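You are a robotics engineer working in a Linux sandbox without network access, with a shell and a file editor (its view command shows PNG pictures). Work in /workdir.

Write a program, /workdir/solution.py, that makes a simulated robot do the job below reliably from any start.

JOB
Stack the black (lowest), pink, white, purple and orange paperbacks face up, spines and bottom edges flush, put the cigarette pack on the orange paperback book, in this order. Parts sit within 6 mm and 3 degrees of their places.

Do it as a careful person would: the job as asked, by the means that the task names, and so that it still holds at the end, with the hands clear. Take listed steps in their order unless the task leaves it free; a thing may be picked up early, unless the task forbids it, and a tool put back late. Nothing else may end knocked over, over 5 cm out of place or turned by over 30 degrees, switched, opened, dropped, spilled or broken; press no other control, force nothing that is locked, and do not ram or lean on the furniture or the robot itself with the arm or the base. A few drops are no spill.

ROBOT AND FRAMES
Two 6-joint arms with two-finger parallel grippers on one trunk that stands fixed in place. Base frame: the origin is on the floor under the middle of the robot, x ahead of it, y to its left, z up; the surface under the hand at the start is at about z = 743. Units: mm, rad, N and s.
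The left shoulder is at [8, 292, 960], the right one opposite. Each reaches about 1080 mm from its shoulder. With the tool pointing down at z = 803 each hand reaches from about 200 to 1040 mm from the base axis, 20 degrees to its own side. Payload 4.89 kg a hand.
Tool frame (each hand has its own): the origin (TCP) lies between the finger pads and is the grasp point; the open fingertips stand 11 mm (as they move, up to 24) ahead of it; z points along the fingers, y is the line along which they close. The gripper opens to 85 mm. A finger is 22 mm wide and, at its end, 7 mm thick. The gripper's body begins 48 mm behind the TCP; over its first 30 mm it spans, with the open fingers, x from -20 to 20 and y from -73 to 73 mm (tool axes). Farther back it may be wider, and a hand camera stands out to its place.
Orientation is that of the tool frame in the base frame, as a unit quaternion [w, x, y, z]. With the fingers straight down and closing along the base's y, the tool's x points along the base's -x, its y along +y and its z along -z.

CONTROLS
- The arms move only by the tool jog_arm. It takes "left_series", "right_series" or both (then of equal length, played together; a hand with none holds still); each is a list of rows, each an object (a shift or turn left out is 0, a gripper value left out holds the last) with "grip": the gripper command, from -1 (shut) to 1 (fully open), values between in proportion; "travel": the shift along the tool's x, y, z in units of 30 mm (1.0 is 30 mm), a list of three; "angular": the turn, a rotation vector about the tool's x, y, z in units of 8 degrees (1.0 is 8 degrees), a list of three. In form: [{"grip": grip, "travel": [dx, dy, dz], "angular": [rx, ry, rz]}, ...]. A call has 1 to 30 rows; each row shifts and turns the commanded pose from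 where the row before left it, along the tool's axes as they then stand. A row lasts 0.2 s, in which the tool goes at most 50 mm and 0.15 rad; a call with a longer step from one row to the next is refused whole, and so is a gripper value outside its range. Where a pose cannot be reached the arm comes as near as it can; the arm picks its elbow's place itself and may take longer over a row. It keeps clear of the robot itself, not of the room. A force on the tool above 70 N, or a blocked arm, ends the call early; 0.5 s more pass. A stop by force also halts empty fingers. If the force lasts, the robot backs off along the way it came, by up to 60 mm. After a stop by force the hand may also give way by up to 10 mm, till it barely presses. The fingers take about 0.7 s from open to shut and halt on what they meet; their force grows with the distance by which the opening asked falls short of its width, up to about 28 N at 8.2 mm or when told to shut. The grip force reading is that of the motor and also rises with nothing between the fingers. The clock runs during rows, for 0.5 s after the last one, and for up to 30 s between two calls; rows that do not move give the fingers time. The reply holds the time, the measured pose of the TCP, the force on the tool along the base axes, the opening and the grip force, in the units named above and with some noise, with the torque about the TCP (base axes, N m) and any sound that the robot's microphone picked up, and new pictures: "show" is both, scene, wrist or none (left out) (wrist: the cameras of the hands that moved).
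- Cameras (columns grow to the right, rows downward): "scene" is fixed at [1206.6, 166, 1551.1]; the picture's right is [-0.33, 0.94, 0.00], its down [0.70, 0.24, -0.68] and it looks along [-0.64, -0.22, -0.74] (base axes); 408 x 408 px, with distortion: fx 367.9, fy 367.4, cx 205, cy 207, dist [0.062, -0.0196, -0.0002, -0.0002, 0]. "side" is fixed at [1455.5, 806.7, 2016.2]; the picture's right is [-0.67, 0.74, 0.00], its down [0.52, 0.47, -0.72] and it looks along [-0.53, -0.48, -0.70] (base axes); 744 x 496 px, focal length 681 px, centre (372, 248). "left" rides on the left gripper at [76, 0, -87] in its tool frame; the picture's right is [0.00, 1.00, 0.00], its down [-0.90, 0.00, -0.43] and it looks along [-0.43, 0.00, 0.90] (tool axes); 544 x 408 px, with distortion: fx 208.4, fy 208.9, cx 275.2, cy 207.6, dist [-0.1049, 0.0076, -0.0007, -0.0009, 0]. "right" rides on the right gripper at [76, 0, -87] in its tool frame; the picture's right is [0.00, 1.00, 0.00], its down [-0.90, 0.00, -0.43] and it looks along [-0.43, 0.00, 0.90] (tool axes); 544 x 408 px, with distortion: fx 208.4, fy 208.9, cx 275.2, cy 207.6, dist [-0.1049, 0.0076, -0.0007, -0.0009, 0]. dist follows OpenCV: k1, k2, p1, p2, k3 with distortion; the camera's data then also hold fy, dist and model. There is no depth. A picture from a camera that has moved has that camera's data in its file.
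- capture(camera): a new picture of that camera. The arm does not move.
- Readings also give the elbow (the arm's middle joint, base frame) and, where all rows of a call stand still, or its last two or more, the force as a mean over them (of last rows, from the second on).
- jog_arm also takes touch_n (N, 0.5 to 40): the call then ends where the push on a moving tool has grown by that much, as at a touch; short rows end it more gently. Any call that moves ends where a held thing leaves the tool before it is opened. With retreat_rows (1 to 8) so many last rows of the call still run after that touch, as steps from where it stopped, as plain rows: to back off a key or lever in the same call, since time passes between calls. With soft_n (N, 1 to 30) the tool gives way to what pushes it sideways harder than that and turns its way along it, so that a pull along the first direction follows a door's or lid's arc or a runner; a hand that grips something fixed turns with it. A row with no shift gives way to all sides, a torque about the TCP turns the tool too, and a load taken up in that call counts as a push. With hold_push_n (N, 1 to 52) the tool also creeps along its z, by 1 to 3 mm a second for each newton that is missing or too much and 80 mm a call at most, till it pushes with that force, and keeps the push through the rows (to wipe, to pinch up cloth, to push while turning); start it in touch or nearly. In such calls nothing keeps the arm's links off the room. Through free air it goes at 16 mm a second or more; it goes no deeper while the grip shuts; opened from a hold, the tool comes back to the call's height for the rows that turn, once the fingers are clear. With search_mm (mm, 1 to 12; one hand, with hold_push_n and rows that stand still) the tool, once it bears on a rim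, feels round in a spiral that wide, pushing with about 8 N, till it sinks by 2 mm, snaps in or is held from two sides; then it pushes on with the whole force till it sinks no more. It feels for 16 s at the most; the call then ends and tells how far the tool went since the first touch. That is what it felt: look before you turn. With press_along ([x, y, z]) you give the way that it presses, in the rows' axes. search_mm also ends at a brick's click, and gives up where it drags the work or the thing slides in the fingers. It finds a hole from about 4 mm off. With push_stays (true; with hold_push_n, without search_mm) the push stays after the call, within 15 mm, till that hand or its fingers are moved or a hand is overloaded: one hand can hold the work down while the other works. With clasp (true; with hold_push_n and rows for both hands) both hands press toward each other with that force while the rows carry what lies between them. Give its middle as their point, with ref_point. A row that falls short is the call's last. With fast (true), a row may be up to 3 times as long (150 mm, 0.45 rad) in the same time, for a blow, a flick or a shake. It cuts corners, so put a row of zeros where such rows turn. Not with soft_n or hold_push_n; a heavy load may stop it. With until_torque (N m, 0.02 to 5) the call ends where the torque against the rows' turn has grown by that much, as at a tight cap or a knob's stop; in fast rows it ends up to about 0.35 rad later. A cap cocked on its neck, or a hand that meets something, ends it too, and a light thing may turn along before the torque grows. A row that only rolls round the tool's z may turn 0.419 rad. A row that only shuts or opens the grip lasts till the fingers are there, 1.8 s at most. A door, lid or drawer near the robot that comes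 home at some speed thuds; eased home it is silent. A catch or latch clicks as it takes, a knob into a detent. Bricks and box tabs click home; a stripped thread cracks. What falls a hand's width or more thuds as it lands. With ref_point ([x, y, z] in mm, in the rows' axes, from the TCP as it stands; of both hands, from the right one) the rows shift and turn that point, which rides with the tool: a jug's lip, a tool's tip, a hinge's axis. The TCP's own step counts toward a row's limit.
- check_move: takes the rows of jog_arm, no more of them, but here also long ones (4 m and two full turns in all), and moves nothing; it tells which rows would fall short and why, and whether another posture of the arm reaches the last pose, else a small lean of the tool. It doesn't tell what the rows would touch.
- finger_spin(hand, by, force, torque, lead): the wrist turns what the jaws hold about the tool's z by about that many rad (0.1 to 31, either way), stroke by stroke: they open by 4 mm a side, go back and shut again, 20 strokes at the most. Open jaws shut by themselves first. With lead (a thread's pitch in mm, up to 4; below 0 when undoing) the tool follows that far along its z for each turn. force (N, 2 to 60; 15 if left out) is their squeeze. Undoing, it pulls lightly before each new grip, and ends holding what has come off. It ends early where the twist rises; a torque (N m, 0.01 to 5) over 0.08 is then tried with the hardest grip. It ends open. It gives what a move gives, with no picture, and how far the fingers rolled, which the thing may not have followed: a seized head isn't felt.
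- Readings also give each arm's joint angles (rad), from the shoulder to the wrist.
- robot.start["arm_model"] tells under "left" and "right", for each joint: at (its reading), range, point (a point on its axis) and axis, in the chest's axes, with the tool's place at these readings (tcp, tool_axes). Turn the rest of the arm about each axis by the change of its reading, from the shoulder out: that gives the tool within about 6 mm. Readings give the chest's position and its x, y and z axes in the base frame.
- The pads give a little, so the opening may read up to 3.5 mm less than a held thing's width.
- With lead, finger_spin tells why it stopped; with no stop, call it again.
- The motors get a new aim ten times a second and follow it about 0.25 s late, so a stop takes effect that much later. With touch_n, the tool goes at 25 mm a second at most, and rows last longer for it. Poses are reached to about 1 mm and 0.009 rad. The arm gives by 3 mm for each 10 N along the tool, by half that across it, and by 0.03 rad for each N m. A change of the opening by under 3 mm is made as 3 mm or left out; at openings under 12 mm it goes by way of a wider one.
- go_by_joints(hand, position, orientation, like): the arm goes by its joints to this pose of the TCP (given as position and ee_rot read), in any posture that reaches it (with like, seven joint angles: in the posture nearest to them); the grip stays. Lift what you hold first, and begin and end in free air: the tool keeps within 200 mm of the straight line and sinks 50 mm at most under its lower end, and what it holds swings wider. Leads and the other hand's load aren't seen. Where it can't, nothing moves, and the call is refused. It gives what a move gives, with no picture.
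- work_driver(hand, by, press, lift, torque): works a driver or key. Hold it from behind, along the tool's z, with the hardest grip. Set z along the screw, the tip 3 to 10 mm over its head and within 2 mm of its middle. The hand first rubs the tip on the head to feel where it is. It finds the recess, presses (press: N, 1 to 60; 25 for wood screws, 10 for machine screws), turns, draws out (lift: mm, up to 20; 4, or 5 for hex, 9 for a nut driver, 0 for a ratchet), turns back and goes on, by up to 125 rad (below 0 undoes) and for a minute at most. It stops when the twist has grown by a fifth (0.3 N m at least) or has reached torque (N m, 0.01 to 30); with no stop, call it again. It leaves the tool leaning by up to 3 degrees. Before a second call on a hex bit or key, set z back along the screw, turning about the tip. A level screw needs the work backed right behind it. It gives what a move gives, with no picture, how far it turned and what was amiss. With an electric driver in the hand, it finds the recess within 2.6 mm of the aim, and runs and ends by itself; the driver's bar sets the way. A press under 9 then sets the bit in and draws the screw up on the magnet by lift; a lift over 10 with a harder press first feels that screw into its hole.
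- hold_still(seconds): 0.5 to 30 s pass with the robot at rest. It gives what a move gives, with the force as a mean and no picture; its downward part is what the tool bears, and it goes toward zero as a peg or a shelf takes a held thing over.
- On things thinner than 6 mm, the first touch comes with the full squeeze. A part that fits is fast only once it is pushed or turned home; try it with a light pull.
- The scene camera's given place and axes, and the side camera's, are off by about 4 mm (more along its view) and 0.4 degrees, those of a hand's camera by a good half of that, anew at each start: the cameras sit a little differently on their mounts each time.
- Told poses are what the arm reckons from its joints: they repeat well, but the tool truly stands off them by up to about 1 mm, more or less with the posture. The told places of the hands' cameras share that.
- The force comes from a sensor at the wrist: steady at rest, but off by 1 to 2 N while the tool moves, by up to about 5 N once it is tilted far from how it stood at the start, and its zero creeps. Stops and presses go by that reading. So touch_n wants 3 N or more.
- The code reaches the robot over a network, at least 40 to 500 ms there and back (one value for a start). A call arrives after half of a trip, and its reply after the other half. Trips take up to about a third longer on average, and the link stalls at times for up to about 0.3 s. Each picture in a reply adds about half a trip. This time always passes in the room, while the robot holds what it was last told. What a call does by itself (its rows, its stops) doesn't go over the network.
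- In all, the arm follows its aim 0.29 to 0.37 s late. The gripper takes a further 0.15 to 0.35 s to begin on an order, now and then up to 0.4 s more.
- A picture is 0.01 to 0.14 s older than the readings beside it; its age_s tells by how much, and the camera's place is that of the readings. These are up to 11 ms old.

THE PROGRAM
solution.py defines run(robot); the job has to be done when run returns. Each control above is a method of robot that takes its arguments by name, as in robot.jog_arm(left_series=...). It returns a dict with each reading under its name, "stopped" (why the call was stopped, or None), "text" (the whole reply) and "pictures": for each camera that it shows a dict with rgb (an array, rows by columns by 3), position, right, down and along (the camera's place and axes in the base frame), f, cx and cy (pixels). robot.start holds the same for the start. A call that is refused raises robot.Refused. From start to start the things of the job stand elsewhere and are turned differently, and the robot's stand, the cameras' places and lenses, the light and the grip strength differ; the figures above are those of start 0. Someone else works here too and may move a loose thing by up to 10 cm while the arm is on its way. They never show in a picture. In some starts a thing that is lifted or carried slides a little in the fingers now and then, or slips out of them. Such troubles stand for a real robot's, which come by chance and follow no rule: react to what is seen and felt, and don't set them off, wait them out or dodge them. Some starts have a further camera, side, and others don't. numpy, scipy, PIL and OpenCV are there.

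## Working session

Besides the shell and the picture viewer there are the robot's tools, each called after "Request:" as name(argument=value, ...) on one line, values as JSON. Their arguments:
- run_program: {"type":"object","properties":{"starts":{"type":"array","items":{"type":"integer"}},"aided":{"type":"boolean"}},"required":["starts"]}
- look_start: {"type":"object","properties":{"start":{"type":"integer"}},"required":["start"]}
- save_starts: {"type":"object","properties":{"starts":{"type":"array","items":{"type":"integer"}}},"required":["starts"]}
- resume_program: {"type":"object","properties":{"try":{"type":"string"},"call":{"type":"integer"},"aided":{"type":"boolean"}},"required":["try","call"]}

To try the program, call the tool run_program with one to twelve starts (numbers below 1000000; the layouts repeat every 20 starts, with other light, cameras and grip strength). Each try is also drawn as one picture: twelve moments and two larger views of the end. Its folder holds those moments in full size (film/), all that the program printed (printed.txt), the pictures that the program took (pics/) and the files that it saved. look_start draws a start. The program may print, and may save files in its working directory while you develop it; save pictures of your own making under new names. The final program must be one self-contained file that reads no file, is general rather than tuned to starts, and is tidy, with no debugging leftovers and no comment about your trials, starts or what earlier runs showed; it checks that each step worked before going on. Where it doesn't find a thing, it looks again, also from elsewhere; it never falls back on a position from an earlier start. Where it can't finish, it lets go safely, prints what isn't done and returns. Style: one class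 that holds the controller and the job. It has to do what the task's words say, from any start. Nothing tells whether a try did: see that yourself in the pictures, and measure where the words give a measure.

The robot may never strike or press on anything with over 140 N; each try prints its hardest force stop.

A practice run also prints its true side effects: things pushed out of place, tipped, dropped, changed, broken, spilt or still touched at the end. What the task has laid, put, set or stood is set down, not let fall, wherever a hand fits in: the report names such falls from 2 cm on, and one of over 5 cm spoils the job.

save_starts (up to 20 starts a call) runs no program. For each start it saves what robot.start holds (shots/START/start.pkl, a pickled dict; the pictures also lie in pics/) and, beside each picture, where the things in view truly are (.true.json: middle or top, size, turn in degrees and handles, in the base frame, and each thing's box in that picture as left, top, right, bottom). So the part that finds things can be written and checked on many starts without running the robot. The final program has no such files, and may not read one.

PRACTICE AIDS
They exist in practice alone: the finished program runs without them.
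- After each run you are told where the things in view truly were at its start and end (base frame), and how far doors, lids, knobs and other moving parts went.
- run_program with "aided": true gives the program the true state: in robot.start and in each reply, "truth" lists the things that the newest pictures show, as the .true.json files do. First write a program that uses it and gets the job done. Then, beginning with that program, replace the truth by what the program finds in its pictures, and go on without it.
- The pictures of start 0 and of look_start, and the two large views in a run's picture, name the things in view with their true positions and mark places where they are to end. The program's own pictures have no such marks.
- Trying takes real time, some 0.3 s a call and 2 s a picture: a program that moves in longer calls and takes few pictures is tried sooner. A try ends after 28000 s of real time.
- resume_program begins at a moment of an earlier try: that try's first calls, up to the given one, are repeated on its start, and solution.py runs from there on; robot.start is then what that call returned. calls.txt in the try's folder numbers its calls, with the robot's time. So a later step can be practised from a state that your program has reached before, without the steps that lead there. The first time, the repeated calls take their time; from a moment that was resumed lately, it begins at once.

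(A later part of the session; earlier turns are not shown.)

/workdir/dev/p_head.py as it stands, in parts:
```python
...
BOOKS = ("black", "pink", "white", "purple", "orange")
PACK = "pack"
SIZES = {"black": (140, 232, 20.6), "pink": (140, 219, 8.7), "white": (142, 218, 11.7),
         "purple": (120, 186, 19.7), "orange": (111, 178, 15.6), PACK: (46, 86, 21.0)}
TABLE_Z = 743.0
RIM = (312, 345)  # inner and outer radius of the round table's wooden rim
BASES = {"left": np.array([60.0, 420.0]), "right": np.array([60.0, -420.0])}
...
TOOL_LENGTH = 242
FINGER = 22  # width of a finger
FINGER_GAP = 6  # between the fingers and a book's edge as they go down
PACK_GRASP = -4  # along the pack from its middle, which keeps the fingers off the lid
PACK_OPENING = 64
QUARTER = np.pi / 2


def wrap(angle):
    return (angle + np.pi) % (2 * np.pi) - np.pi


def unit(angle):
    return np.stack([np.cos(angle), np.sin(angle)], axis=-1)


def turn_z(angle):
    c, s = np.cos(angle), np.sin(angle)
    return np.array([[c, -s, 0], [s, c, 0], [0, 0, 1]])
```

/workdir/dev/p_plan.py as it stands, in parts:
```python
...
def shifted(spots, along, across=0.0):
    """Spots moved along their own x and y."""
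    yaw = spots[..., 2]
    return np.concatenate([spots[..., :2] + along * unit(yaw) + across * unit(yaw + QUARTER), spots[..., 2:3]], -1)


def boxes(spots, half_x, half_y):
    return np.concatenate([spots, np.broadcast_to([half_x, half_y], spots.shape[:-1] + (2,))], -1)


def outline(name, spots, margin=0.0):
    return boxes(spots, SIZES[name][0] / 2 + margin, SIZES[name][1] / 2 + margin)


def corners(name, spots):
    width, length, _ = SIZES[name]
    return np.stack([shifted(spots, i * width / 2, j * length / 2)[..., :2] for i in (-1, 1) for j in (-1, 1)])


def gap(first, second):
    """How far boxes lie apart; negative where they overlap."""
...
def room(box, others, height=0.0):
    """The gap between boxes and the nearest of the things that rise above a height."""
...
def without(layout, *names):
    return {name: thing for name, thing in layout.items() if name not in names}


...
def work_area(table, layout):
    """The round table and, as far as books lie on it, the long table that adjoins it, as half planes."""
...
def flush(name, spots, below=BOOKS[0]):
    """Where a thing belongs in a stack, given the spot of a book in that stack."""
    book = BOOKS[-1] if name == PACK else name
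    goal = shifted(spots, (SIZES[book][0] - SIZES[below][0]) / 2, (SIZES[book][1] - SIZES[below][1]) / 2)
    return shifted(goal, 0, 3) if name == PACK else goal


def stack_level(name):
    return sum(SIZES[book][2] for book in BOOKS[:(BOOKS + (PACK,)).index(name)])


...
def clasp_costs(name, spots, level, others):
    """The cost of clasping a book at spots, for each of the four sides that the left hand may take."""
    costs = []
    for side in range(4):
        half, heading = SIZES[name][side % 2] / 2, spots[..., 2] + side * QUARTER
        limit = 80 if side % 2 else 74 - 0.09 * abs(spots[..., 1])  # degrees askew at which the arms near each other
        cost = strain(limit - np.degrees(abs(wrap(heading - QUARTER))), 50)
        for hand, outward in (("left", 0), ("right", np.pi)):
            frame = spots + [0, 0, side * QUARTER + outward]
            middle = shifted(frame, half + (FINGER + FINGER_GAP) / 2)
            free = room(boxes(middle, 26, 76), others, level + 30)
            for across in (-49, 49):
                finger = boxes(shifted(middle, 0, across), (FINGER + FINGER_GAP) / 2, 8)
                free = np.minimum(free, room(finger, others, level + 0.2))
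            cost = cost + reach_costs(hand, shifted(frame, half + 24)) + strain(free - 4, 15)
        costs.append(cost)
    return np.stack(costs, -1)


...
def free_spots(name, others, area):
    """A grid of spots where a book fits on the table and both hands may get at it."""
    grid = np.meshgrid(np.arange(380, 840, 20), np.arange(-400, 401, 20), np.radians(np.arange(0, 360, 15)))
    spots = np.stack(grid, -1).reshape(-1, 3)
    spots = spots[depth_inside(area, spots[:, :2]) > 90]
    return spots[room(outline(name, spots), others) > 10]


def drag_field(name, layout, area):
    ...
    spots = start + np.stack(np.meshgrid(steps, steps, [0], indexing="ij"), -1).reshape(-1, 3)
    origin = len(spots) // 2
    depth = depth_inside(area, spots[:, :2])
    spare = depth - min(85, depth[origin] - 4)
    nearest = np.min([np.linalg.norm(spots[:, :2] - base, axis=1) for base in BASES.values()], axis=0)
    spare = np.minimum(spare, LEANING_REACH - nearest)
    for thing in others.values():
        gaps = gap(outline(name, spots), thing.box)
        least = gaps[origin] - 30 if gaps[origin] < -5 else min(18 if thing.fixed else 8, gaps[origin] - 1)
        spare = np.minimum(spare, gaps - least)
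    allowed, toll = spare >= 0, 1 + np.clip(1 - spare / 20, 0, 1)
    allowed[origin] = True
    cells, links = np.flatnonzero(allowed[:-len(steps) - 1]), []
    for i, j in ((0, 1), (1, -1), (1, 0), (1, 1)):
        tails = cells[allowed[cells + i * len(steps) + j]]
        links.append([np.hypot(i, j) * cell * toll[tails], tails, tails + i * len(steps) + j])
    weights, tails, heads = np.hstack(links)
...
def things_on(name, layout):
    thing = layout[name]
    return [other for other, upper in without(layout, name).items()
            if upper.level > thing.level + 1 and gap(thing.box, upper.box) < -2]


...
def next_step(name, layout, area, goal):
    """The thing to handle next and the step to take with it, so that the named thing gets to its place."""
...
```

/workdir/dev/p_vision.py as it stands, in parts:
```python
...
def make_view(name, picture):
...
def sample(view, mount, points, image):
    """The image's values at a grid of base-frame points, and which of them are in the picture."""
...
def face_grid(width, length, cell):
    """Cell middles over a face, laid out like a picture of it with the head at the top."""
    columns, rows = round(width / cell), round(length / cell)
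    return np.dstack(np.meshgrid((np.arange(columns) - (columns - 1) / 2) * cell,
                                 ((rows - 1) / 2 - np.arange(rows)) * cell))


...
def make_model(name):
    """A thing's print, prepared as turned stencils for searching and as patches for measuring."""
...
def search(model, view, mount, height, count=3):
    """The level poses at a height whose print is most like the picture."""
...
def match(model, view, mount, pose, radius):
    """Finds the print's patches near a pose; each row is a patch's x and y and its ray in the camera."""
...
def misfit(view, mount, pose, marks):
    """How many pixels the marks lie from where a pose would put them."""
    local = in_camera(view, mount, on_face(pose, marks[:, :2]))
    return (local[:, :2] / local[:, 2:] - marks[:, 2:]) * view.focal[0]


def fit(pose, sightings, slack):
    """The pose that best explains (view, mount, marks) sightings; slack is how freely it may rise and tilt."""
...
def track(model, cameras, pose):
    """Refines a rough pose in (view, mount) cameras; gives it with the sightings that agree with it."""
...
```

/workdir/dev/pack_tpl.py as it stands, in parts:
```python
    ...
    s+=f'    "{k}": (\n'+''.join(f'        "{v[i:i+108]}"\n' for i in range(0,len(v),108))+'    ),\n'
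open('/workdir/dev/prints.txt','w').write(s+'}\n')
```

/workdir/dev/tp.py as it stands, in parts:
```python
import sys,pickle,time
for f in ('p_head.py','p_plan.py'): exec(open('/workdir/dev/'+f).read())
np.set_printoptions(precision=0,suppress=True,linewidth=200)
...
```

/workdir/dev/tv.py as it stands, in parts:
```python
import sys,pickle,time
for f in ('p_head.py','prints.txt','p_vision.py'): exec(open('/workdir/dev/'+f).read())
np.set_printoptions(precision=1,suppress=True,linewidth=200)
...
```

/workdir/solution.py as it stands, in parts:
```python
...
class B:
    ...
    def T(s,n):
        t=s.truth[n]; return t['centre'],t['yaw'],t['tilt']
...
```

View /workdir/dev/m.png

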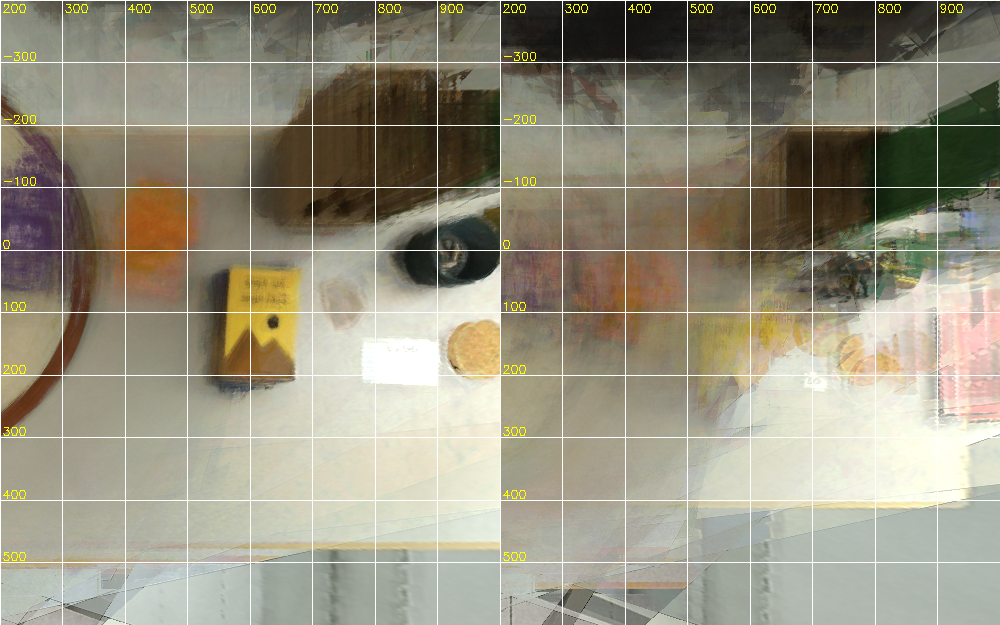

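```bash
cd /workdir && cat >> dev/p_vision.py <<'E'


def coverage(model, sightings):
    """The share of a print's patches that the sightings hold."""
    return len({tuple(point) for _, _, marks in sightings for point in marks[:, :2]}) / len(model.patches)


def discover(model, cameras, heights):
    """Searches the cameras' pictures for a print; gives its pose and sightings as track does."""
    for height in heights:
        for camera in cameras:
            tries = [track(model, [camera], pose) for pose in search(model, *camera, height)]
            pose, sightings = max(tries, key=lambda found: coverage(model, found[1]))
            if coverage(model, sightings) > 0.45:
                return track(model, cameras, pose)
    return None, []


def calibrate(things):
    """Each camera's mount, such that all (pose, lies flat, sightings) agree from whichever side they were seen."""
    def residuals(values):
        mounts, changes = dict(zip(CAMERAS, values.reshape(-1, 6))), values.reshape(-1, 6)[len(CAMERAS):]
        errors = [mounts[name] / np.repeat([5.0, 0.009] if name in BASES else [12.0, 0.016], 3) for name in CAMERAS]
        for (pose, flat, sightings), change in zip(things, changes):
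            errors.append(change[2:5] / ([0.6, 0.002, 0.002] if flat else [20, 0.2, 0.2]))
            errors += [misfit(view, mounts[view.name], pose + change, marks).ravel() for view, _, marks in sightings]
        return np.concatenate(errors)

    scale = np.tile(np.repeat([1, 0.004], 3), len(CAMERAS) + len(things))
    values = least_squares(residuals, 0 * scale, x_scale=scale, loss="soft_l1", f_scale=0.4, max_nfev=10).x
    return dict(zip(CAMERAS, values.reshape(-1, 6)))


def find_table(cameras):
    """The middle of the round table, by its reddish rim; None if it is not seen."""
    cell = 4.0
    grid = face_grid(1500, 1700, cell) + [700, 0]
    redness = np.zeros(grid.shape[:2], np.float32)
    for view, mount in cameras:
        rgb, inside = sample(view, mount, np.dstack([grid, np.full(grid.shape[:2], TABLE_Z)]), view.rgb)
        redness += np.clip((rgb[..., 0] - rgb[..., 1]) / (abs(rgb.sum(axis=2)) + 30), 0, 0.15) * inside
    radius = np.linalg.norm(face_grid(2 * RIM[1] + 74, 2 * RIM[1] + 74, cell), axis=2)
    rim = (radius > RIM[0] + 3) & (radius < RIM[1] - 3)
    beside = (abs(radius - RIM[0] + 15) < 12) | (abs(radius - RIM[1] - 15) < 12)
    score = cv2.filter2D(redness, -1, rim / rim.sum() - beside / beside.sum(), borderType=cv2.BORDER_CONSTANT)
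    at = np.unravel_index(np.argmax(score), score.shape)
    return grid[at] if score[at] > 2 * score[np.linalg.norm(grid - grid[at], axis=2) > 50].max() else None
E
cat >> dev/p_head.py <<'E'
E
python3 - <<'E'
h=open('/workdir/dev/p_head.py').read()
h=h.replace('QUARTER = np.pi / 2\n','''QUARTER = np.pi / 2
CAMERAS = ("left", "right", "scene")
WORK_DEPTH = 620  # the hands stay this near the round table's middle, clear of what else stands on the long table
HOVER = 130  # height of the fingertips on free moves
TIP_CLEARANCE = 1.2  # between clasping fingertips and what the book lies on
CLASP_LEAN = np.radians(2.5)  # outward, so that the fingertips' inner edges bear on a book's lower half
SQUEEZE = 28
STIFFNESS = 3.3  # N for each mm that a hand is told to go into what it touches
MAX_STEPS = 45
SURVEY = [  # x, y, z and heading in degrees, of the left and the right hand
    ((560, 250, 1050, 180), (560, -270, 1050, 180)),
    ((700, 130, 1000, 90), (700, -190, 1000, 270)),
    ((600, 200, 1000, 30), (600, -220, 1000, 330)),
    ((520, 330, 1000, 250), (520, -380, 1000, 110)),
    ((820, 230, 960, 150), (820, -260, 960, 210)),
]
''')
open('/workdir/dev/p_head.py','w').write(h)
s=open('/workdir/dev/p_plan.py').read()
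s=s.replace('''            free = room(boxes(middle, 26, 76), others, level + 30)
''','''            free = np.minimum(room(boxes(middle, 26, 76), others, level + 30),
                              room(boxes(shifted(frame, half + 90), 25, 30), others, level + 75))
''')
s=s.replace("gaps[origin] - 30 if gaps[origin] < -5 else","gaps[origin] - 30 if gaps[origin] < -5 and not thing.fixed else")
open('/workdir/dev/p_plan.py','w').write(s)
E
cat > dev/p_ctrl.py <<'E'


# ---------------------------------------------------------------- hand geometry
# A stance is [x, y, z of the TCP, heading of the tool's x, lean of the wrist toward that heading].


def tool_axes(heading, lean):
    return turn_z(heading) @ np.diag([1, -1, -1]) @ Rotation.from_rotvec([0, -lean, 0]).as_matrix()


def tips_ahead(opening):
    """How far the fingertips stand ahead of the TCP."""
    return 24 - 13 * ((opening - 10) / 75) ** 2


def tip_stance(point, height, heading, lean=0.0, opening=85, edge=0.0):
    """The stance with the lowest fingertip edge at a height and the tips' point at tool x = edge over a point."""
    tip = [*point[:2], TABLE_Z + height + (FINGER / 2 - edge) * np.sin(lean)]
    return np.array([*(tip - tool_axes(heading, lean) @ [edge, 0, tips_ahead(opening)]), heading, lean])


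def clasp_stances(centre, half, height):
    """Both hands facing each other, their fingers' inner edges half a span from a centre [x, y, heading]."""
    return {hand: tip_stance(centre[:2] + half * unit(centre[2] + outward), height, centre[2] + outward,
                             CLASP_LEAN, edge=-FINGER / 2) for hand, outward in (("left", 0), ("right", np.pi))}


def clasp_centre(spot, side):
    return np.array([spot[0], spot[1], QUARTER + wrap(spot[2] + (side - 1) * QUARTER)])


def blend(starts, ends, shares):
    """Stances on the way from starts to ends; two hands go round each other rather than across."""
    paths = {hand: starts[hand] + np.outer(shares, ends[hand] - starts[hand]) for hand in ends}
    if len(ends) == 2:
        spans = [stances["left"][:2] - stances["right"][:2] for stances in (starts, ends)]
        length = np.interp(shares, [0, 1], [np.linalg.norm(span) for span in spans])
        angle = np.interp(shares, [0, 1], [np.arctan2(-span[0], span[1]) for span in spans]) + QUARTER
        middle, arm = (paths["left"][:, :2] + paths["right"][:, :2]) / 2, unit(angle) * length[:, None] / 2
        paths["left"][:, :2], paths["right"][:, :2] = middle + arm, middle - arm
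    return paths


def offset(name, spot, other):
    """How far the worst corner of a thing lies from where it would at another spot."""
    return np.linalg.norm(corners(name, spot) - corners(name, other), axis=1).max()


# ---------------------------------------------------------------- the job


class BookStacker:
    """Drives both arms, keeps track of the things on the table and builds the stack."""

    def __init__(self, robot):
        self.robot = robot
        self.reading = robot.start
        self.models = {name: make_model(name) for name in SIZES}
        self.mounts = {camera: np.zeros(6) for camera in CAMERAS}
        self.layout, self.area, self.stack = {}, None, []
        self.aims = {hand: self.measured(hand) for hand in BASES}
        self.stances = {hand: np.array([0, 0, 0, np.pi, 0]) for hand in BASES}
        self.openings = {hand: None for hand in BASES}
        self.placings = {name: 0 for name in SIZES}
        self.stack_rechecked = False
        self.sync()

    # ------------------------------------------------------------ moving

    def measured(self, hand):
        w, x, y, z = self.reading[hand + "_ee_rot"]
        return np.array(self.reading[hand + "_position"], float), Rotation.from_quat([x, y, z, w]).as_matrix()

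    def measured_stance(self, hand):
        position, axes = self.measured(hand)
        heading = self.stances[hand][3]
        return np.array([*position, heading + wrap(np.arctan2(axes[1, 0], axes[0, 0]) - heading), np.arcsin(-axes[2, 0])])

    def force(self, hand):
        return np.array(self.reading[hand + "_force"], float)

    def sync(self):
        """Takes the measured poses as the start of the next rows; small turns of the tool are mostly tracking error."""
        for hand in BASES:
            position, axes = self.measured(hand)
            stray = Rotation.from_matrix(axes @ self.aims[hand][1].T)
            share = 1.0 if stray.magnitude() > 0.011 else 0.15
            self.aims[hand] = position, Rotation.from_rotvec(share * stray.as_rotvec()).as_matrix() @ self.aims[hand][1]
            self.stances[hand] = self.measured_stance(hand)

    def move(self, targets, pace=35, turn=0.12, rest=0, **options):
        """One move of the hands to stances, at pace mm and turn rad a row; tells whether it ran to its end."""
        change = np.array([targets[hand] - self.stances[hand] for hand in targets])
        count = int(max(np.linalg.norm(change[:, :3], axis=1).max() / pace, abs(change[:, 3:]).sum(axis=1).max() / turn)) + 1
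        while True:
            paths = blend(self.stances, targets, np.linspace(0, 1, count + 1))
            if max(np.linalg.norm(np.diff(path[:, :3], axis=0), axis=1).max() for path in paths.values()) <= pace:
                break
            count += 1
        series = {}
        for hand, path in paths.items():
            series[hand] = []
            for stance in path[1:]:
                (position, axes), self.aims[hand] = self.aims[hand], (stance[:3], tool_axes(*stance[3:]))
                series[hand].append({
                    "travel": (axes.T @ (stance[:3] - position) / 30).tolist(),
                    "angular": (Rotation.from_matrix(axes.T @ self.aims[hand][1]).as_rotvec(degrees=True) / 8).tolist()})
            series[hand] += [{}] * rest
            self.stances[hand] = targets[hand].copy()
        for first in range(0, count + rest, 30):
            rows = {hand + "_series": series[hand][first:first + 30] for hand in series}
            self.reading = self.robot.jog_arm(**rows, **options)
            if self.reading["stopped"]:
                self.sync()
                return False
        return True

    def travel(self, targets, tolerance=3.0, pace=35):
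        """Moves through free air until the hands are at their stances; tells whether they got there."""
        for _ in range(3):
            self.sync()
            self.move(targets, pace=pace, rest=1)
            errors = np.array([self.measured_stance(hand) - targets[hand] for hand in targets])
            if np.linalg.norm(errors[:, :3], axis=1).max() < tolerance and abs(errors[:, 3:]).max() < 0.015:
                return True
        return False

    def rise(self):
        """Brings low hands straight up to where they clear everything."""
        self.sync()
        height = TABLE_Z + HOVER + tips_ahead(85)
        low = {hand: np.array([*stance[:2], height, *stance[3:]])
               for hand, stance in self.stances.items() if stance[2] < height - 5}
        if low:
            self.travel(low, tolerance=8, pace=20)

    def set_opening(self, hand, opening):
        if self.openings[hand] != opening:
            self.reading = self.robot.jog_arm(**{hand + "_series": [{"grip": opening / 42.5 - 1}] + [{}] * 3})
            self.openings[hand] = opening

    def parked(self, hand):
        side = np.sign(BASES[hand][1])
        return np.array([470, 350 * side, TABLE_Z + 230, np.pi - 0.6 * side, 0])

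    def with_other_parked(self, hand, stance):
        return {other: stance if other == hand else self.parked(other) for other in BASES}

    # ------------------------------------------------------------ looking

    def take_pictures(self, names=CAMERAS):
        views = [make_view(name, self.robot.capture(camera=name)["pictures"][name]) for name in names]
        return [(view, self.mounts[view.name]) for view in views]

    def record(self, name, pose, sightings=()):
        """Enters a seen pose into the layout, as lying flat on the table or on another thing, or as leaning."""
        thickness, spot = SIZES[name][2], pose[[0, 1, 5]]
        level = pose[2] - TABLE_Z - thickness
        beneath = [thing for other, thing in without(self.layout, name).items() if other in SIZES and level > 3
                   and thing.level < level - 2 and gap(outline(name, spot), thing.box) < -3]
        bearers = [thing.top for thing in beneath if gap(boxes(spot, 0, 0), thing.box) < 0 and not thing.leaning]
        support = max(bearers, default=0)
        level_enough = np.hypot(*pose[3:5]) < np.radians(6 if name == PACK else 1.7)
        flat = bool(bearers) and level_enough and abs(level - support) < 4 if beneath else level < 8
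        if flat:
            pose, level = np.array([*pose[:2], TABLE_Z + support + thickness, 0, 0, pose[5]]), support
            pose = fit(pose, sightings, 0.01) if sightings else pose
        spot, slope = pose[[0, 1, 5]], 0 if flat else np.hypot(*pose[3:5]) * SIZES[name][1] / 2
        self.layout[name] = SimpleNamespace(pose=pose, spot=spot, box=outline(name, spot), level=level,
                                            top=level + thickness + slope, leaning=not flat, fixed=False)

    def expect(self, name, spot, level):
        """Enters where a thing that was just moved should be, until it is seen."""
        self.record(name, np.array([spot[0], spot[1], TABLE_Z + level + SIZES[name][2], 0, 0, spot[2]]))

    def spot_thing(self, name, cameras, least=0.4, searching=True):
        """Finds a thing where it was, or else anywhere in the pictures; tells whether it was seen."""
        model, thing = self.models[name], self.layout[name]
        pose, sightings = track(model, cameras, thing.pose)
        if coverage(model, sightings) < least:
            heights = {round(thing.pose[2]), round(TABLE_Z + SIZES[name][2])}
            pose, sightings = discover(model, cameras, sorted(heights)) if searching else (None, [])
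            if not sightings:
                return False
        if name in self.stack:
            if offset(name, pose[[0, 1, 5]], thing.spot) < 9:
                return True
            self.stack.remove(name)
        self.record(name, pose, sightings)
        return True

    def in_sight(self):
        """The things that nothing covers."""
        return [name for name in SIZES if name not in self.stack[:-1]]

    def look(self, name):
        """Updates the layout from new pictures; tells whether the named thing was seen."""
        cameras = self.take_pictures()
        seen = self.spot_thing(name, cameras)
        for other in self.in_sight():
            if other != name and not (other in self.stack and things_on(other, self.layout)):
                self.spot_thing(other, cameras, searching=not things_on(other, self.layout))
        return seen

    def go_to_survey_stop(self, stop):
        self.rise()
        self.travel({hand: np.array([x, y, z, np.radians(heading), 0]) for hand, (x, y, z, heading) in zip(BASES, stop)})

    def hunt(self, name):
        """Looks for a thing from one survey stop after another."""
        for stop in SURVEY:
            self.go_to_survey_stop(stop)
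            if self.look(name):
                return
        raise RuntimeError(f"the {self.title(name)} is not to be seen")

    def survey(self):
        """Finds the table and all things, and calibrates the cameras on them."""
        cameras, poses, table = [], {}, None
        for count, stop in enumerate(SURVEY, 1):
            self.go_to_survey_stop(stop)
            fresh = self.take_pictures()
            cameras += fresh
            table = find_table(cameras)
            for name, model in self.models.items():
                if name not in poses:
                    pose, sightings = discover(model, fresh, [TABLE_Z + SIZES[name][2]])
                    if sightings:
                        poses[name] = pose
            if count >= 3 and table is not None and len(poses) == len(SIZES):
                break
        else:
            missing = [self.title(name) for name in SIZES if name not in poses] or ["table"]
            raise RuntimeError("not found: " + ", ".join(missing))
        things = []
        for name, model in self.models.items():
            poses[name], _ = track(model, cameras, poses[name])
            sightings = [(view, mount, match(model, view, mount, poses[name], 8)) for view, mount in cameras]
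            alone = all(gap(outline(name, poses[name][[0, 1, 5]]), outline(other, poses[other][[0, 1, 5]])) > -3
                        for other in SIZES if other != name)
            flat_pose = np.array([*poses[name][:2], TABLE_Z + SIZES[name][2], 0, 0, poses[name][5]])
            things.append((flat_pose if alone else poses[name], alone,
                           [sighting for sighting in sightings if coverage(model, [sighting]) > 0.4]))
        self.mounts = calibrate(things)
        cameras = [(view, self.mounts[view.name]) for view, _ in cameras]
        found = {name: track(model, cameras, poses[name]) for name, model in self.models.items()}
        for name in sorted(found, key=lambda name: found[name][0][2] - SIZES[name][2]):
            self.record(name, *found[name])
        self.area = work_area(table, self.layout)
        self.add_obstacle(np.array([table[0], table[1] + WORK_DEPTH + 500, 0, 1000, 500]), np.inf)

    def add_obstacle(self, box, top):
        self.layout[f"obstacle {len(self.layout)}"] = SimpleNamespace(box=box, level=0, top=top, leaning=False, fixed=True)

    def close_in(self, name, stances_over):
        """Brings the hands down to just above a thing while watching it; tells whether it is still as planned for.

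        stances_over(spot, height) gives the hands' stances with the fingertips at a height.
        """
        planned, stack = self.layout[name], list(self.stack)

        def as_planned():
            thing = self.layout[name]
            return (offset(name, thing.spot, planned.spot) < 9 and abs(thing.level - planned.level) < 4
                    and thing.leaning == planned.leaning and self.stack == stack)

        self.rise()
        self.travel(stances_over(planned.spot, HOVER + planned.level / 2), tolerance=10)
        if not self.look(name):
            self.hunt(name)
            return False
        if not as_planned():
            return False
        seen = self.layout[name]
        if not self.travel(stances_over(seen.spot, max(seen.top, 21) + 20), tolerance=1.0, pace=25):
            self.add_obstacle(boxes(seen.spot, 1, 1), 0)
        pose, sightings = track(self.models[name], self.take_pictures(BASES), seen.pose)
        return coverage(self.models[name], sightings) > 0.15 and offset(name, pose[[0, 1, 5]], seen.spot) < 4

    # ------------------------------------------------------------ sliding

    def drag(self, name, target):
        """Slides a thing along the table under the fingertips."""
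        ends = np.array([self.layout[name].spot[:2], target[:2]])
        distances = {hand: np.linalg.norm(ends - base, axis=1).max() for hand, base in BASES.items()}
        hand = min(distances, key=distances.get)
        outward = ends.mean(axis=0) - BASES[hand]
        heading = np.pi + np.arctan2(outward[1], outward[0])
        lean = np.arcsin(np.clip((distances[hand] - 880) / TOOL_LENGTH, 0, 0.5))
        opening, push = (20, 9) if name == PACK else (75 if name == BOOKS[-1] else 85, 30)

        def stance(spot, height):
            return tip_stance(spot, height, heading, lean, opening)

        self.set_opening(hand, opening)
        if not self.close_in(name, lambda spot, height: self.with_other_parked(hand, stance(spot, height))):
            return
        thing = self.layout[name]
        face = thing.pose[2] - TABLE_Z
        self.sync()
        self.move({hand: stance(thing.spot, face - 6)}, pace=3, touch_n=4)
        if abs(self.measured(hand)[0][2] - stance(thing.spot, face)[2]) > 5:
            return
        self.sync()
        self.move({hand: self.stances[hand]}, rest=4, hold_push_n=push)
        shift = np.array([*(target - thing.spot)[:2], 0, 0, 0])
        self.move({hand: self.stances[hand] + shift}, pace=7, hold_push_n=push)
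        self.expect(name, thing.spot + shift[:3], 0)
        self.rise()
        if not self.look(name):
            self.hunt(name)

    # ------------------------------------------------------------ carrying books

    def hold(self, grip, centre, height, squeeze=SQUEEZE, pace=14):
        """Moves a clasp to a centre [x, y, heading] and tip height, then corrects for how the arms gave way.

        Gives the largest error that was left, or None if the book is no longer held.
        """
        grip.depth += (squeeze - grip.squeeze) / STIFFNESS
        grip.squeeze = squeeze
        targets = clasp_stances(centre + [0, 0, grip.turn], grip.half - grip.depth, height)
        for hand in BASES:
            targets[hand][:3] += turn_z(centre[2]) @ grip.trims[hand]
        if not self.move(targets, pace=pace, turn=0.055, rest=2):
            return None
        ideal, errors = clasp_stances(centre, grip.half, height), {}
        for hand in BASES:
            position, axes = self.measured(hand)
            edge = np.array([-FINGER / 2, 0, tips_ahead(85)])
            errors[hand] = turn_z(-centre[2]) @ (position - ideal[hand][:3] + (axes - tool_axes(*ideal[hand][3:])) @ edge)
        pressing = (self.force("left") - grip.zero["left"] - self.force("right") + grip.zero["right"])[:2] @ unit(centre[2]) / 2
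        narrowed = errors["right"][0] - errors["left"][0]
        if narrowed > 7 or pressing < 0.3 * squeeze:
            return None
        twist = np.mean([self.measured_stance(hand)[3] - ideal[hand][3] for hand in BASES])
        errors["left"][0] = errors["right"][0] = (errors["left"][0] + errors["right"][0]) / 2
        for hand in BASES:
            grip.trims[hand] = np.clip(grip.trims[hand] - 0.8 * errors[hand], -10, 10)
        grip.turn -= 0.7 * twist
        grip.depth = min(grip.depth + 0.7 * (squeeze - pressing) / STIFFNESS, 15)
        return max(abs(error).max() for error in errors.values())

    def steady(self, grip, centre, height, squeeze=SQUEEZE, pace=6):
        """Repeats hold until the hands are where they should be; tells whether the book is still held."""
        for _ in range(4):
            error = self.hold(grip, centre, height, squeeze, pace)
            if error is None or error < 0.5:
                break
        return error is not None

    def convey(self, name, grip, start, end, floor):
        """Carries the clasped book between two centres, low over what lies between; tells whether it is still held."""
        legs = int(max(np.linalg.norm(end[:2] - start[:2]) / 130, abs(end[2] - start[2]) / np.radians(20))) + 1
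        others, heights = without(self.layout, name), []
        for leg in range(legs):
            swept = boxes(start + np.outer((leg + np.linspace(0, 1, 6)) / legs, end - start), grip.half + FINGER, grip.across)
            tops = [thing.top for thing in others.values() if np.isfinite(thing.top) and gap(swept, thing.box).min() < 15]
            heights.append(max(tops + [floor, 21]) + 11)
        if self.hold(grip, start, heights[0], pace=8) is None:
            return False
        return all(self.hold(grip, start + (end - start) * leg / legs, max(heights[leg - 1:leg + 1])) is not None
                   for leg in range(1, legs + 1))

    def clasp(self, name, side):
        """Lowers the fingers beside a book and squeezes it; gives the grip's state, or None."""
        half, across = SIZES[name][side % 2] / 2, SIZES[name][1 - side % 2] / 2
        for hand in BASES:
            self.set_opening(hand, 85)

        def stances(spot, height):
            return clasp_stances(clasp_centre(spot, side), half + FINGER_GAP, height)

        if not self.close_in(name, stances):
            return None
        thing = self.layout[name]
        height = thing.level + TIP_CLEARANCE
        self.sync()
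        if not self.move(stances(thing.spot, height + 1.5), pace=5, touch_n=5):
            self.note_obstruction(name)
            return None
        self.travel(stances(thing.spot, height), tolerance=0.5, pace=4)
        self.sync()
        self.move(stances(thing.spot, height), rest=2)
        grip = SimpleNamespace(half=half, across=across, squeeze=0, depth=0.0, turn=0.0,
                               trims={hand: np.zeros(3) for hand in BASES}, zero={hand: self.force(hand) for hand in BASES})
        centre = clasp_centre(thing.spot, side)
        if self.hold(grip, centre, height, SQUEEZE / 2, pace=2) is None or self.hold(grip, centre, height, pace=2) is None:
            self.let_go()
            return None
        return grip

    def note_obstruction(self, name):
        """After the fingers came down on something: unless a look explains it, their place is avoided from now on."""
        hand = max(BASES, key=lambda hand: self.force(hand)[2])
        fingers, before = boxes(self.stances[hand][[0, 1, 3]], 5, 50), dict(self.layout)
        height = self.stances[hand][2] - TABLE_Z
        self.rise()
        self.look(name)
        if all(offset(other, before[other].spot, self.layout[other].spot) < 3 for other in SIZES):
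            self.add_obstacle(fingers, height)

    def let_go(self):
        """Takes both hands off whatever is between them, outward and then up."""
        self.sync()
        self.travel({hand: stance + [*(16 * unit(stance[3])), 1, 0, 0] for hand, stance in self.stances.items()}, pace=4)
        self.rise()

    def set_down(self, grip, centre, level):
        """Lowers the clasped book onto a level and eases the fingers off it; tells whether all went as it should."""
        height = level + TIP_CLEARANCE
        if not (self.steady(grip, centre, height + 3) and self.steady(grip, centre, height - 0.3, pace=1.5)):
            return False
        for squeeze in (SQUEEZE / 2, 0):
            common = (grip.trims["left"] + grip.trims["right"]) / 2
            for hand in BASES:
                grip.trims[hand] = common + (grip.trims[hand] - common) * squeeze / grip.squeeze
            self.hold(grip, centre, height, squeeze, pace=1.5)
        self.travel(clasp_stances(centre, grip.half + FINGER_GAP, height + 1), pace=2.5)
        self.rise()
        return True

    def stack_is_unmoved(self):
        """Whether the cameras see the stack's top book where it was left."""
        top = self.stack[-1]
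        pose, sightings = track(self.models[top], self.take_pictures(), self.layout[top].pose)
        return coverage(self.models[top], sightings) > 0.12 and offset(top, pose[[0, 1, 5]], self.layout[top].spot) < 7

    def carry(self, name, side, goal, onto_stack):
        """Carries a book to a spot on the table or on the stack; before the stack it pauses to see that it stands."""
        grip = self.clasp(name, side)
        if grip is None:
            return
        origin, others = self.layout[name], without(self.layout, name)
        here, level = clasp_centre(origin.spot, side), stack_level(name) if onto_stack else 0
        held, doubted = True, False
        if onto_stack and offset(name, origin.spot, goal) > 15:
            pauses = shifted(clasp_centre(goal, side), np.array([[-120], [120], [-90], [90]]))
            costs = clasp_costs(name, pauses - [0, 0, side * QUARTER], level, {})[:, side] + [0, 0, 0.3, 0.3]
            if np.isfinite(costs.min()):
                pause = pauses[np.argmin(costs + np.linalg.norm(pauses[:, :2] - here[:2], axis=1) / 1500)]
                held, here = self.convey(name, grip, here, pause, max(origin.level, level)), pause
                doubted = held and not self.stack_rechecked and not self.stack_is_unmoved()
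        if doubted:
            places = free_spots(name, others, self.area)
            costs = clasp_costs(name, places, 0, others)[:, side] + np.linalg.norm(places[:, :2] - origin.spot[:2], axis=1) / 100
            goal, level = (places[np.argmin(costs)], 0) if origin.level else (origin.spot, 0)
        end = clasp_centre(goal, side)
        held = held and self.convey(name, grip, here, end, max(origin.level, level)) and self.set_down(grip, end, level)
        if not held:
            self.let_go()
        self.expect(name, goal, level if held else 0)
        self.placings[name] += bool(level)
        if not self.look(name):
            self.hunt(name)
        self.stack_rechecked = doubted and self.recheck_stack()

    def recheck_stack(self):
        """Looks at the stack's top book from above; tells whether it is still in its place."""
        top = self.stack[-1]
        self.travel(clasp_stances(np.array([*self.layout[top].spot[:2], QUARTER]), 80, HOVER + 20), tolerance=10)
        if not self.look(top):
            self.hunt(top)
        return top in self.stack

    # ------------------------------------------------------------ the pack

    def pinch_headings(self, hand, start, goal):
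        """The hand's headings at taking and at putting the pack that stay farthest from its wrist's limits."""
        middles = [np.pi + np.arctan2(*(spot[:2] - BASES[hand])[::-1]) + 0.17 * np.sign(BASES[hand][1]) for spot in (start, goal)]
        options = []
        for first in start[2] + QUARTER + np.pi * np.arange(-4, 5):
            for second in first + wrap(goal[2] - start[2]) + np.pi * np.arange(-2, 3):
                strained = max(abs(first - middles[0]), abs(second - middles[1]))
                reversed_end = np.cos(second - first - goal[2] + start[2]) < 0
                options.append((strained > np.radians(168), reversed_end, strained, first, second))
        return min(options)[3:]

    def place_pack(self, hand, goal):
        """Pinches the pack across its width and sets it on the stack."""
        planned, width = self.layout[PACK].spot, SIZES[PACK][0]
        first, second = self.pinch_headings(hand, planned, goal)
        goal = np.array([*goal[:2], planned[2] + second - first])

        def stance(spot, height, heading):
            return tip_stance(shifted(spot, 0, PACK_GRASP), height, heading, opening=width)

        def over_pack(spot, height):
            return stance(spot, height, first + wrap(spot[2] - planned[2]))

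        self.set_opening(hand, PACK_OPENING)
        if not self.close_in(PACK, lambda spot, height: self.with_other_parked(hand, over_pack(spot, height))):
            return
        pack, level = self.layout[PACK], stack_level(PACK)
        self.sync()
        if not self.move({hand: over_pack(pack.spot, pack.level + 3)}, pace=5, touch_n=4):
            self.note_obstruction(PACK)
            return
        self.set_opening(hand, width - 4)
        held = self.pinches_pack(hand)
        for target in (over_pack(pack.spot, level + 15), stance(goal, level + 15, second)):
            held = held and self.travel({hand: target}, tolerance=1.0, pace=20) and self.pinches_pack(hand)
        if held:
            self.sync()
            self.move({hand: stance(goal, level + 2, second)}, pace=1.5, touch_n=3)
        self.set_opening(hand, PACK_OPENING)
        self.expect(PACK, goal, level if held else 0)
        self.placings[PACK] += 1
        self.rise()
        self.travel({hand: stance(goal, HOVER + level / 2, second)}, tolerance=10)
        if not self.look(PACK):
            self.hunt(PACK)

    def pinches_pack(self, hand):
        return self.reading[hand + "_gripper_width"] > SIZES[PACK][0] - 3.7

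    # ------------------------------------------------------------ the whole job

    @staticmethod
    def title(name):
        return "cigarette pack" if name == PACK else name + " book"

    def in_place(self, name, goal):
        """Whether a thing lies in the stack as it should; the demand eases with each new attempt to put it there."""
        thing = self.layout[name]
        goals = [goal, goal + [0, 0, np.pi]] if name == PACK else [goal]
        error = min(offset(name, thing.spot, spot) for spot in goals)
        return not thing.leaning and abs(thing.level - stack_level(name)) < 1 and error < min(2 + 0.8 * self.placings[name], 5)

    def take_into_stack(self, name):
        self.stack.append(name)
        self.layout[name].fixed = True

    def build(self):
        order = BOOKS + (PACK,)
        for _ in range(MAX_STEPS):
            if len(self.stack) == len(order):
                return
            name = order[len(self.stack)]
            goal = flush(name, self.layout[BOOKS[0]].spot)
            if self.stack and self.in_place(name, goal):
                self.take_into_stack(name)
                continue
            mover, step = next_step(name, self.layout, self.area, goal) or (None, None)
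            if mover is None:
                raise RuntimeError(f"there is no way to get the {self.title(name)} to its place")
            if step is None:
                self.take_into_stack(name)
            elif step[0] == "drag":
                self.drag(mover, step[1])
            elif mover == PACK:
                self.place_pack(list(BASES)[step[1]], goal)
            else:
                self.carry(mover, step[1], step[2], onto_stack=step[0] == "stack")
        raise RuntimeError("too many attempts")

    def run(self):
        try:
            self.survey()
            self.build()
        except (RuntimeError, self.robot.Refused) as trouble:
            undone = [self.title(name) for name in BOOKS + (PACK,) if name not in self.stack]
            print(f"Stopped: {trouble}. Not in the stack: {', '.join(undone)}.")
        self.rise()
        self.travel({hand: self.parked(hand) for hand in BASES}, tolerance=10)


def run(robot):
    BookStacker(robot).run()
E
cat > dev/p_debug.py <<'E'


# ---- development wrapper
import time, pickle, traceback
np.set_printoptions(precision=1, suppress=True, linewidth=200)
TN={'black':'black paperback book','pink':'pale pink paperback book','white':'white paperback book','purple':'purple paperback book','orange':'orange paperback book','pack':'cigarette pack'}
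def run(robot):
    log=open('log.txt','w'); T={}; state=dict(calls=0,t=0); moved={}
    def P(*a): print('%4d %5.0f'%(state['calls'],state['t']),*a,file=log,flush=True)
    class Proxy:
        Refused=robot.Refused; start=robot.start
        def __getattr__(s,k):
            f=getattr(robot,k)
            def g(**kw):
                r=f(**kw); state['calls']+=1; state['t']=r.get('clock',state['t'])
                for x in r.get('truth') or []: T[x['name']]=x
                if r.get('stopped'): P('      STOP',r['stopped'][:150])
                elif 'short' in r.get('text','') and k=='jog_arm': P('      TEXT',[l for l in r['text'].split('\n') if 'short' in l][0][:200])
                return r
            return g
    job=BookStacker(Proxy())
    def fmt(s): return '(%.1f %.1f %.1f)'%(s[0],s[1],np.degrees(wrap(s[2])))
    def truth(n):
        t=T.get(TN[n])
        if not t: return ''
        y=np.radians(t['yaw']); c=np.array(t['centre'][:2])+(6*unit(y+QUARTER) if n==PACK else 0)
        return 'true (%.0f %.0f %.0f) z%.0f tilt %d'%(*c,t['yaw'],t['centre'][2],t['tilt'])
    def thing(n):
        t=job.layout[n]; return '%s %s lv%.1f%s %s'%(n,fmt(t.spot),t.level,' LEAN' if t.leaning else '',truth(n))
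    def hook(name,after=None,before=None):
        f=getattr(job,name)
        def g(*a,**k):
            if before: before(*a,**k)
            r=f(*a,**k)
            if after: after(r,*a,**k)
            return r
        setattr(job,name,g)
    G=globals()
    def fhook(name,after):
        f=G[name]
        def g(*a,**k):
            t0=time.time(); r=f(*a,**k); after(r,time.time()-t0,*a,**k); return r
        G[name]=g
    ev=[]
    def E(*a): P(*a); ev.append(' '.join(map(str,a)))
    fhook('next_step',lambda r,dt,name,*a: E('PLAN',name,'->',r and r[0],r and r[1] and (r[1][0],r[1][1] if r[1][0]!='drag' else '',fmt(r[1][-1])),'%.1fs'%dt))
    fhook('discover',lambda r,dt,m,*a: P('      discover',[n for n in SIZES if job.models[n] is m][0],'%.2f'%coverage(m,r[1]),'%.1fs'%dt))
    last={}
    fhook('track',lambda r,dt,m,cams,p0: last.update(cov=coverage(m,r[1]),n=[len(s[2]) for s in r[1]],pose=r[0],d=r[0]-p0))
    def lt(): return 'cov %.2f %s d%s tilt %.1f'%(last['cov'],last['n'],np.r_[last['d'][:3],np.degrees(last['d'][5])],np.degrees(np.hypot(*last['pose'][3:5])))
    hook('survey',lambda r:([P('  ',thing(n)) for n in SIZES],P('  mounts',{k:np.r_[v[:3],np.degrees(v[3:])*10] for k,v in job.mounts.items()})))
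    prev={}
    def spot_before(n,*a,**k): prev[n]=job.layout[n].spot
    def spot_after(r,n,*a,**k):
        o=offset(n,prev[n],job.layout[n].spot)
        if n==state.get('target') or o>3 or not r: P('     see',r,thing(n),lt(),'moved %.1f'%o)
    hook('spot_thing',spot_after,spot_before)
    hook('look',before=lambda n: state.update(target=n))
    hook('close_in',lambda r,n,*a: P('   close_in',r,lt()))
    hook('stack_is_unmoved',lambda r: P('   stack_unmoved',r,lt()))
    def hold_after(r,grip,centre,height,squeeze=SQUEEZE,**k):
        F={h:turn_z(-centre[2])@(job.force(h)-grip.zero[h]) for h in BASES}
        P('      hold',fmt(centre),'h%.1f'%height,'err',r if r is None else round(r,1),'F',F['left'],F['right'],'depth %.1f'%grip.depth,'trim',grip.trims['left'],grip.trims['right'],'turn %.2f'%np.degrees(grip.turn),
          'span %.1f'%(np.linalg.norm(job.measured('left')[0][:2]-job.measured('right')[0][:2])-2*grip.half))
    f=job.hold
    def hold(grip,centre,height,squeeze=SQUEEZE,pace=14):
        r=f(grip,centre,height,squeeze,pace); hold_after(r,grip,centre,height,squeeze); return r
    job.hold=hold
    hook('travel',lambda r,t,**k: r or P('      travel failed',{h:job.measured_stance(h)-t[h] for h in t}))
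    hook('move',lambda r,t,**k: ('hold_push_n' in k or 'touch_n' in k) and P('      move',k,r,{h:(job.measured(h)[0]-t[h][:3],job.force(h)) for h in t}))
    hook('pinches_pack',lambda r,h: P('      pinch',r,job.reading[h+'_gripper_width'],job.reading[h+'_gripper_force']))
    hook('in_place',lambda r,n,g: job.layout[n].level>0 and E('  in_place',n,r,'off %.1f'%offset(n,job.layout[n].spot,g),np.r_[turn_z(-g[2])[:2,:2]@(job.layout[n].spot-g)[:2],np.degrees(wrap(job.layout[n].spot[2]-g[2]))]))
    for k in ('hunt','let_go','note_obstruction','recheck_stack'): hook(k,before=lambda *a,k=k: E('  !!',k,*a))
    t0=time.time()
    try: job.run()
    except Exception: P(traceback.format_exc()); print(traceback.format_exc()[-600:])
    pickle.dump((job.layout,job.area),open('layout.pkl','wb'))
    print('stack',len(job.stack),'plans',sum(e.startswith('PLAN') for e in ev),[e.strip() for e in ev if '!!' in e or 'False' in e][:8],'real %.0fs'%(time.time()-t0))
E
cat > dev/build.sh <<'E'
#!/bin/bash
cd /workdir/dev
python3 - "$1" <<'P'
import sys
head=open('p_head.py').read(); i=head.index('\n\ndef wrap')
s=head[:i]+'\n'+open('prints.txt').read()+head[i:].rstrip('\n')+'\n\n\n'+open('p_vision.py').read()+open('p_plan.py').read()+open('p_ctrl.py').read()
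if sys.argv[1]=='debug': s+=open('p_debug.py').read()
open('../solution.py','w').write(s)
compile(s,'solution.py','exec'); print(len(s.split('\n')),'lines')
P
E
chmod +x dev/build.sh; dev/build.sh debug; cat /tmp/stress.txt | cut -c1-300
```

```text
1262 lines
6 1 FAIL 10 14s/3s pa:drag[  0 149] bl:drag[191  64] bl:drag[27 27] bl:drag[-40 170] bl:drag[-87  39] bl:C0(0>-60) site[820 100  30] pi:drag[ 10 -20] pi:S0(51>-60) wh:S0(54>-60) FAIL purple
19 10.55
```

Request:
run_program(starts=[19], aided=true)

```text
start 19: the program ran to its end; ended at 98 s after 44 calls; force stops 0; side effects: book lilac is still touched; book lilac pages is still touched; picture: runs/011_start19/film.png
truly, at the start (base frame, mm): black paperback book middle [583.0, -240.0, 755.0], turned 97.0 degrees; pale pink paperback book middle [523.0, -147.0, 745.0], turned 147.0 degrees; white paperback book middle [391.0, 2.0, 746.0], turned 163.0 degrees; purple paperback book middle [520.0, 234.0, 748.0], turned 102.0 degrees; orange paperback book middle [594.0, 443.0, 747.0], turned 71.0 degrees; cigarette pack middle [733.0, 100.0, 753.0], turned -39.0 degrees; cover of the purple paperback book middle [520.0, 234.0, 762.0], turned to -0.0 degrees (shut 0.0, open 180.0); front half of the purple paperback book middle [520.0, 234.0, 757.0], turned to -0.0 degrees (shut 0.0, open 180.0); cigarette pack lid middle [760.0, 132.0, 756.0], turned to -0.0 degrees (shut 0.0, open 150.0); cover of the black paperback book middle [584.0, -241.0, 771.0], turned to -0.0 degrees (shut 0.0, open 180.0); front half of the black paperback book middle [583.0, -241.0, 765.0], turned to -0.0 degrees (shut 0.0, open 180.0); cover of the orange paperback book middle [594.0, 443.0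, 758.0], turned to -0.0 degrees (shut 0.0, open 180.0); front half of the orange paperback book middle [594.0, 443.0, 754.0], turned to -0.0 degrees (shut 0.0, open 180.0); cover of the pale pink paperback book middle [523.0, -147.0, 751.0], turned to -0.0 degrees (shut 0.0, open 180.0); front half of the pale pink paperback book middle [523.0, -147.0, 749.0], turned to -0.0 degrees (shut 0.0, open 180.0)
truly, at the end (base frame, mm): black paperback book middle [767.0, -80.0, 748.0], turned 88.0 degrees; pale pink paperback book middle [524.0, -147.0, 746.0], turned 147.0 degrees; white paperback book middle [391.0, 2.0, 746.0], turned 163.0 degrees; purple paperback book middle [520.0, 234.0, 748.0], turned 102.0 degrees; orange paperback book middle [594.0, 443.0, 747.0], turned 71.0 degrees; cigarette pack middle [733.0, 100.0, 753.0], turned -39.0 degrees; cover of the pale pink paperback book middle [524.0, -147.0, 752.0], turned to -0.0 degrees (shut 0.0, open 180.0); front half of the pale pink paperback book middle [524.0, -147.0, 750.0], turned to -0.0 degrees (shut 0.0, open 180.0); cover of the white paperback book middle [391.0, 2.0, 754.0], turned to -0.0 degrees (shut 0.0, open 180.0); front half of the white paperback book middle [391.0, 2.0, 751.0], turned to -0.0 degrees (shut 0.0, open 180.0); front half of the black paperback book middle [767.0, -80.0, 758.0], turned to -0.0 degrees (shut 0.0, open 180.0); cover of the black paperback book middle [767.0, -80.0, 763.0], turned to -0.0 degrees (shut 0.0, open 180.0); front half of the purple paperback book middle [520.0, 234.0, 757.0], turned to -0.0 degrees (shut 0.0, open 180.0); cover of the purple paperback book middle [520.0, 234.0, 762.0], turned to -0.0 degrees (shut 0.0, open 180.0); cigarette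 pack lid middle [760.0, 132.0, 756.0], turned to -0.0 degrees (shut 0.0, open 150.0)
truly, parts that move: cover of the purple paperback book turns from 0 (shut) to 180 (open) degrees: -0 at the start, -0 to -0 on the way, -0 at the end; front half of the purple paperback book turns from 0 (shut) to 180 (open) degrees: -0 at the start, -0 to -0 on the way, -0 at the end; cigarette pack lid turns from 0 (shut) to 150 (open) degrees: -0 at the start, -0 to -0 on the way, -0 at the end; cover of the black paperback book turns from 0 (shut) to 180 (open) degrees: -0 at the start, -0 to -0 on the way, -0 at the end; front half of the black paperback book turns from 0 (shut) to 180 (open) degrees: -0 at the start, -0 to -0 on the way, -0 at the end; cover of the orange paperback book turns from 0 (shut) to 180 (open) degrees: -0 at the start, -0 to -0 on the way, -0 at the end; front half of the orange paperback book turns from 0 (shut) to 180 (open) degrees: -0 at the start, -0 to -0 on the way, -0 at the end; cover of the pale pink paperback book turns from 0 (shut) to 180 (open) degrees: -0 at the start, -0 to -0 on the way, -0 at the end
^^^^^^^^^^^^^^^^^^^^^^^^^^^^^^^^^^^^^
  File "solution.py", line 1052, in carry
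    pauses = shifted(clasp_centre(goal, side), np.array([[-120], [120], [-90], [90]]))
  File "solution.py", line 338, in shifted
    return np.concatenate([spots[..., :2] + along * unit(yaw) + across * unit(yaw + QUARTER), spots[..., 2:3]], -1)
           ~~~~~~~~~~~~~~^^^^^^^^^^^^^^^^^^^^^^^^^^^^^^^^^^^^^^^^^^^^^^^^^^^^^^^^^^^^^^^^^^^^^^^^^^^^^^^^^^^^^^^^^^
ValueError: all the input arrays must have same number of dimensions, but the array at index 0 has 2 dimension(s) and the array at index 1 has 1 dimension(s)

stack 1 plans 3 [] real 136s
```

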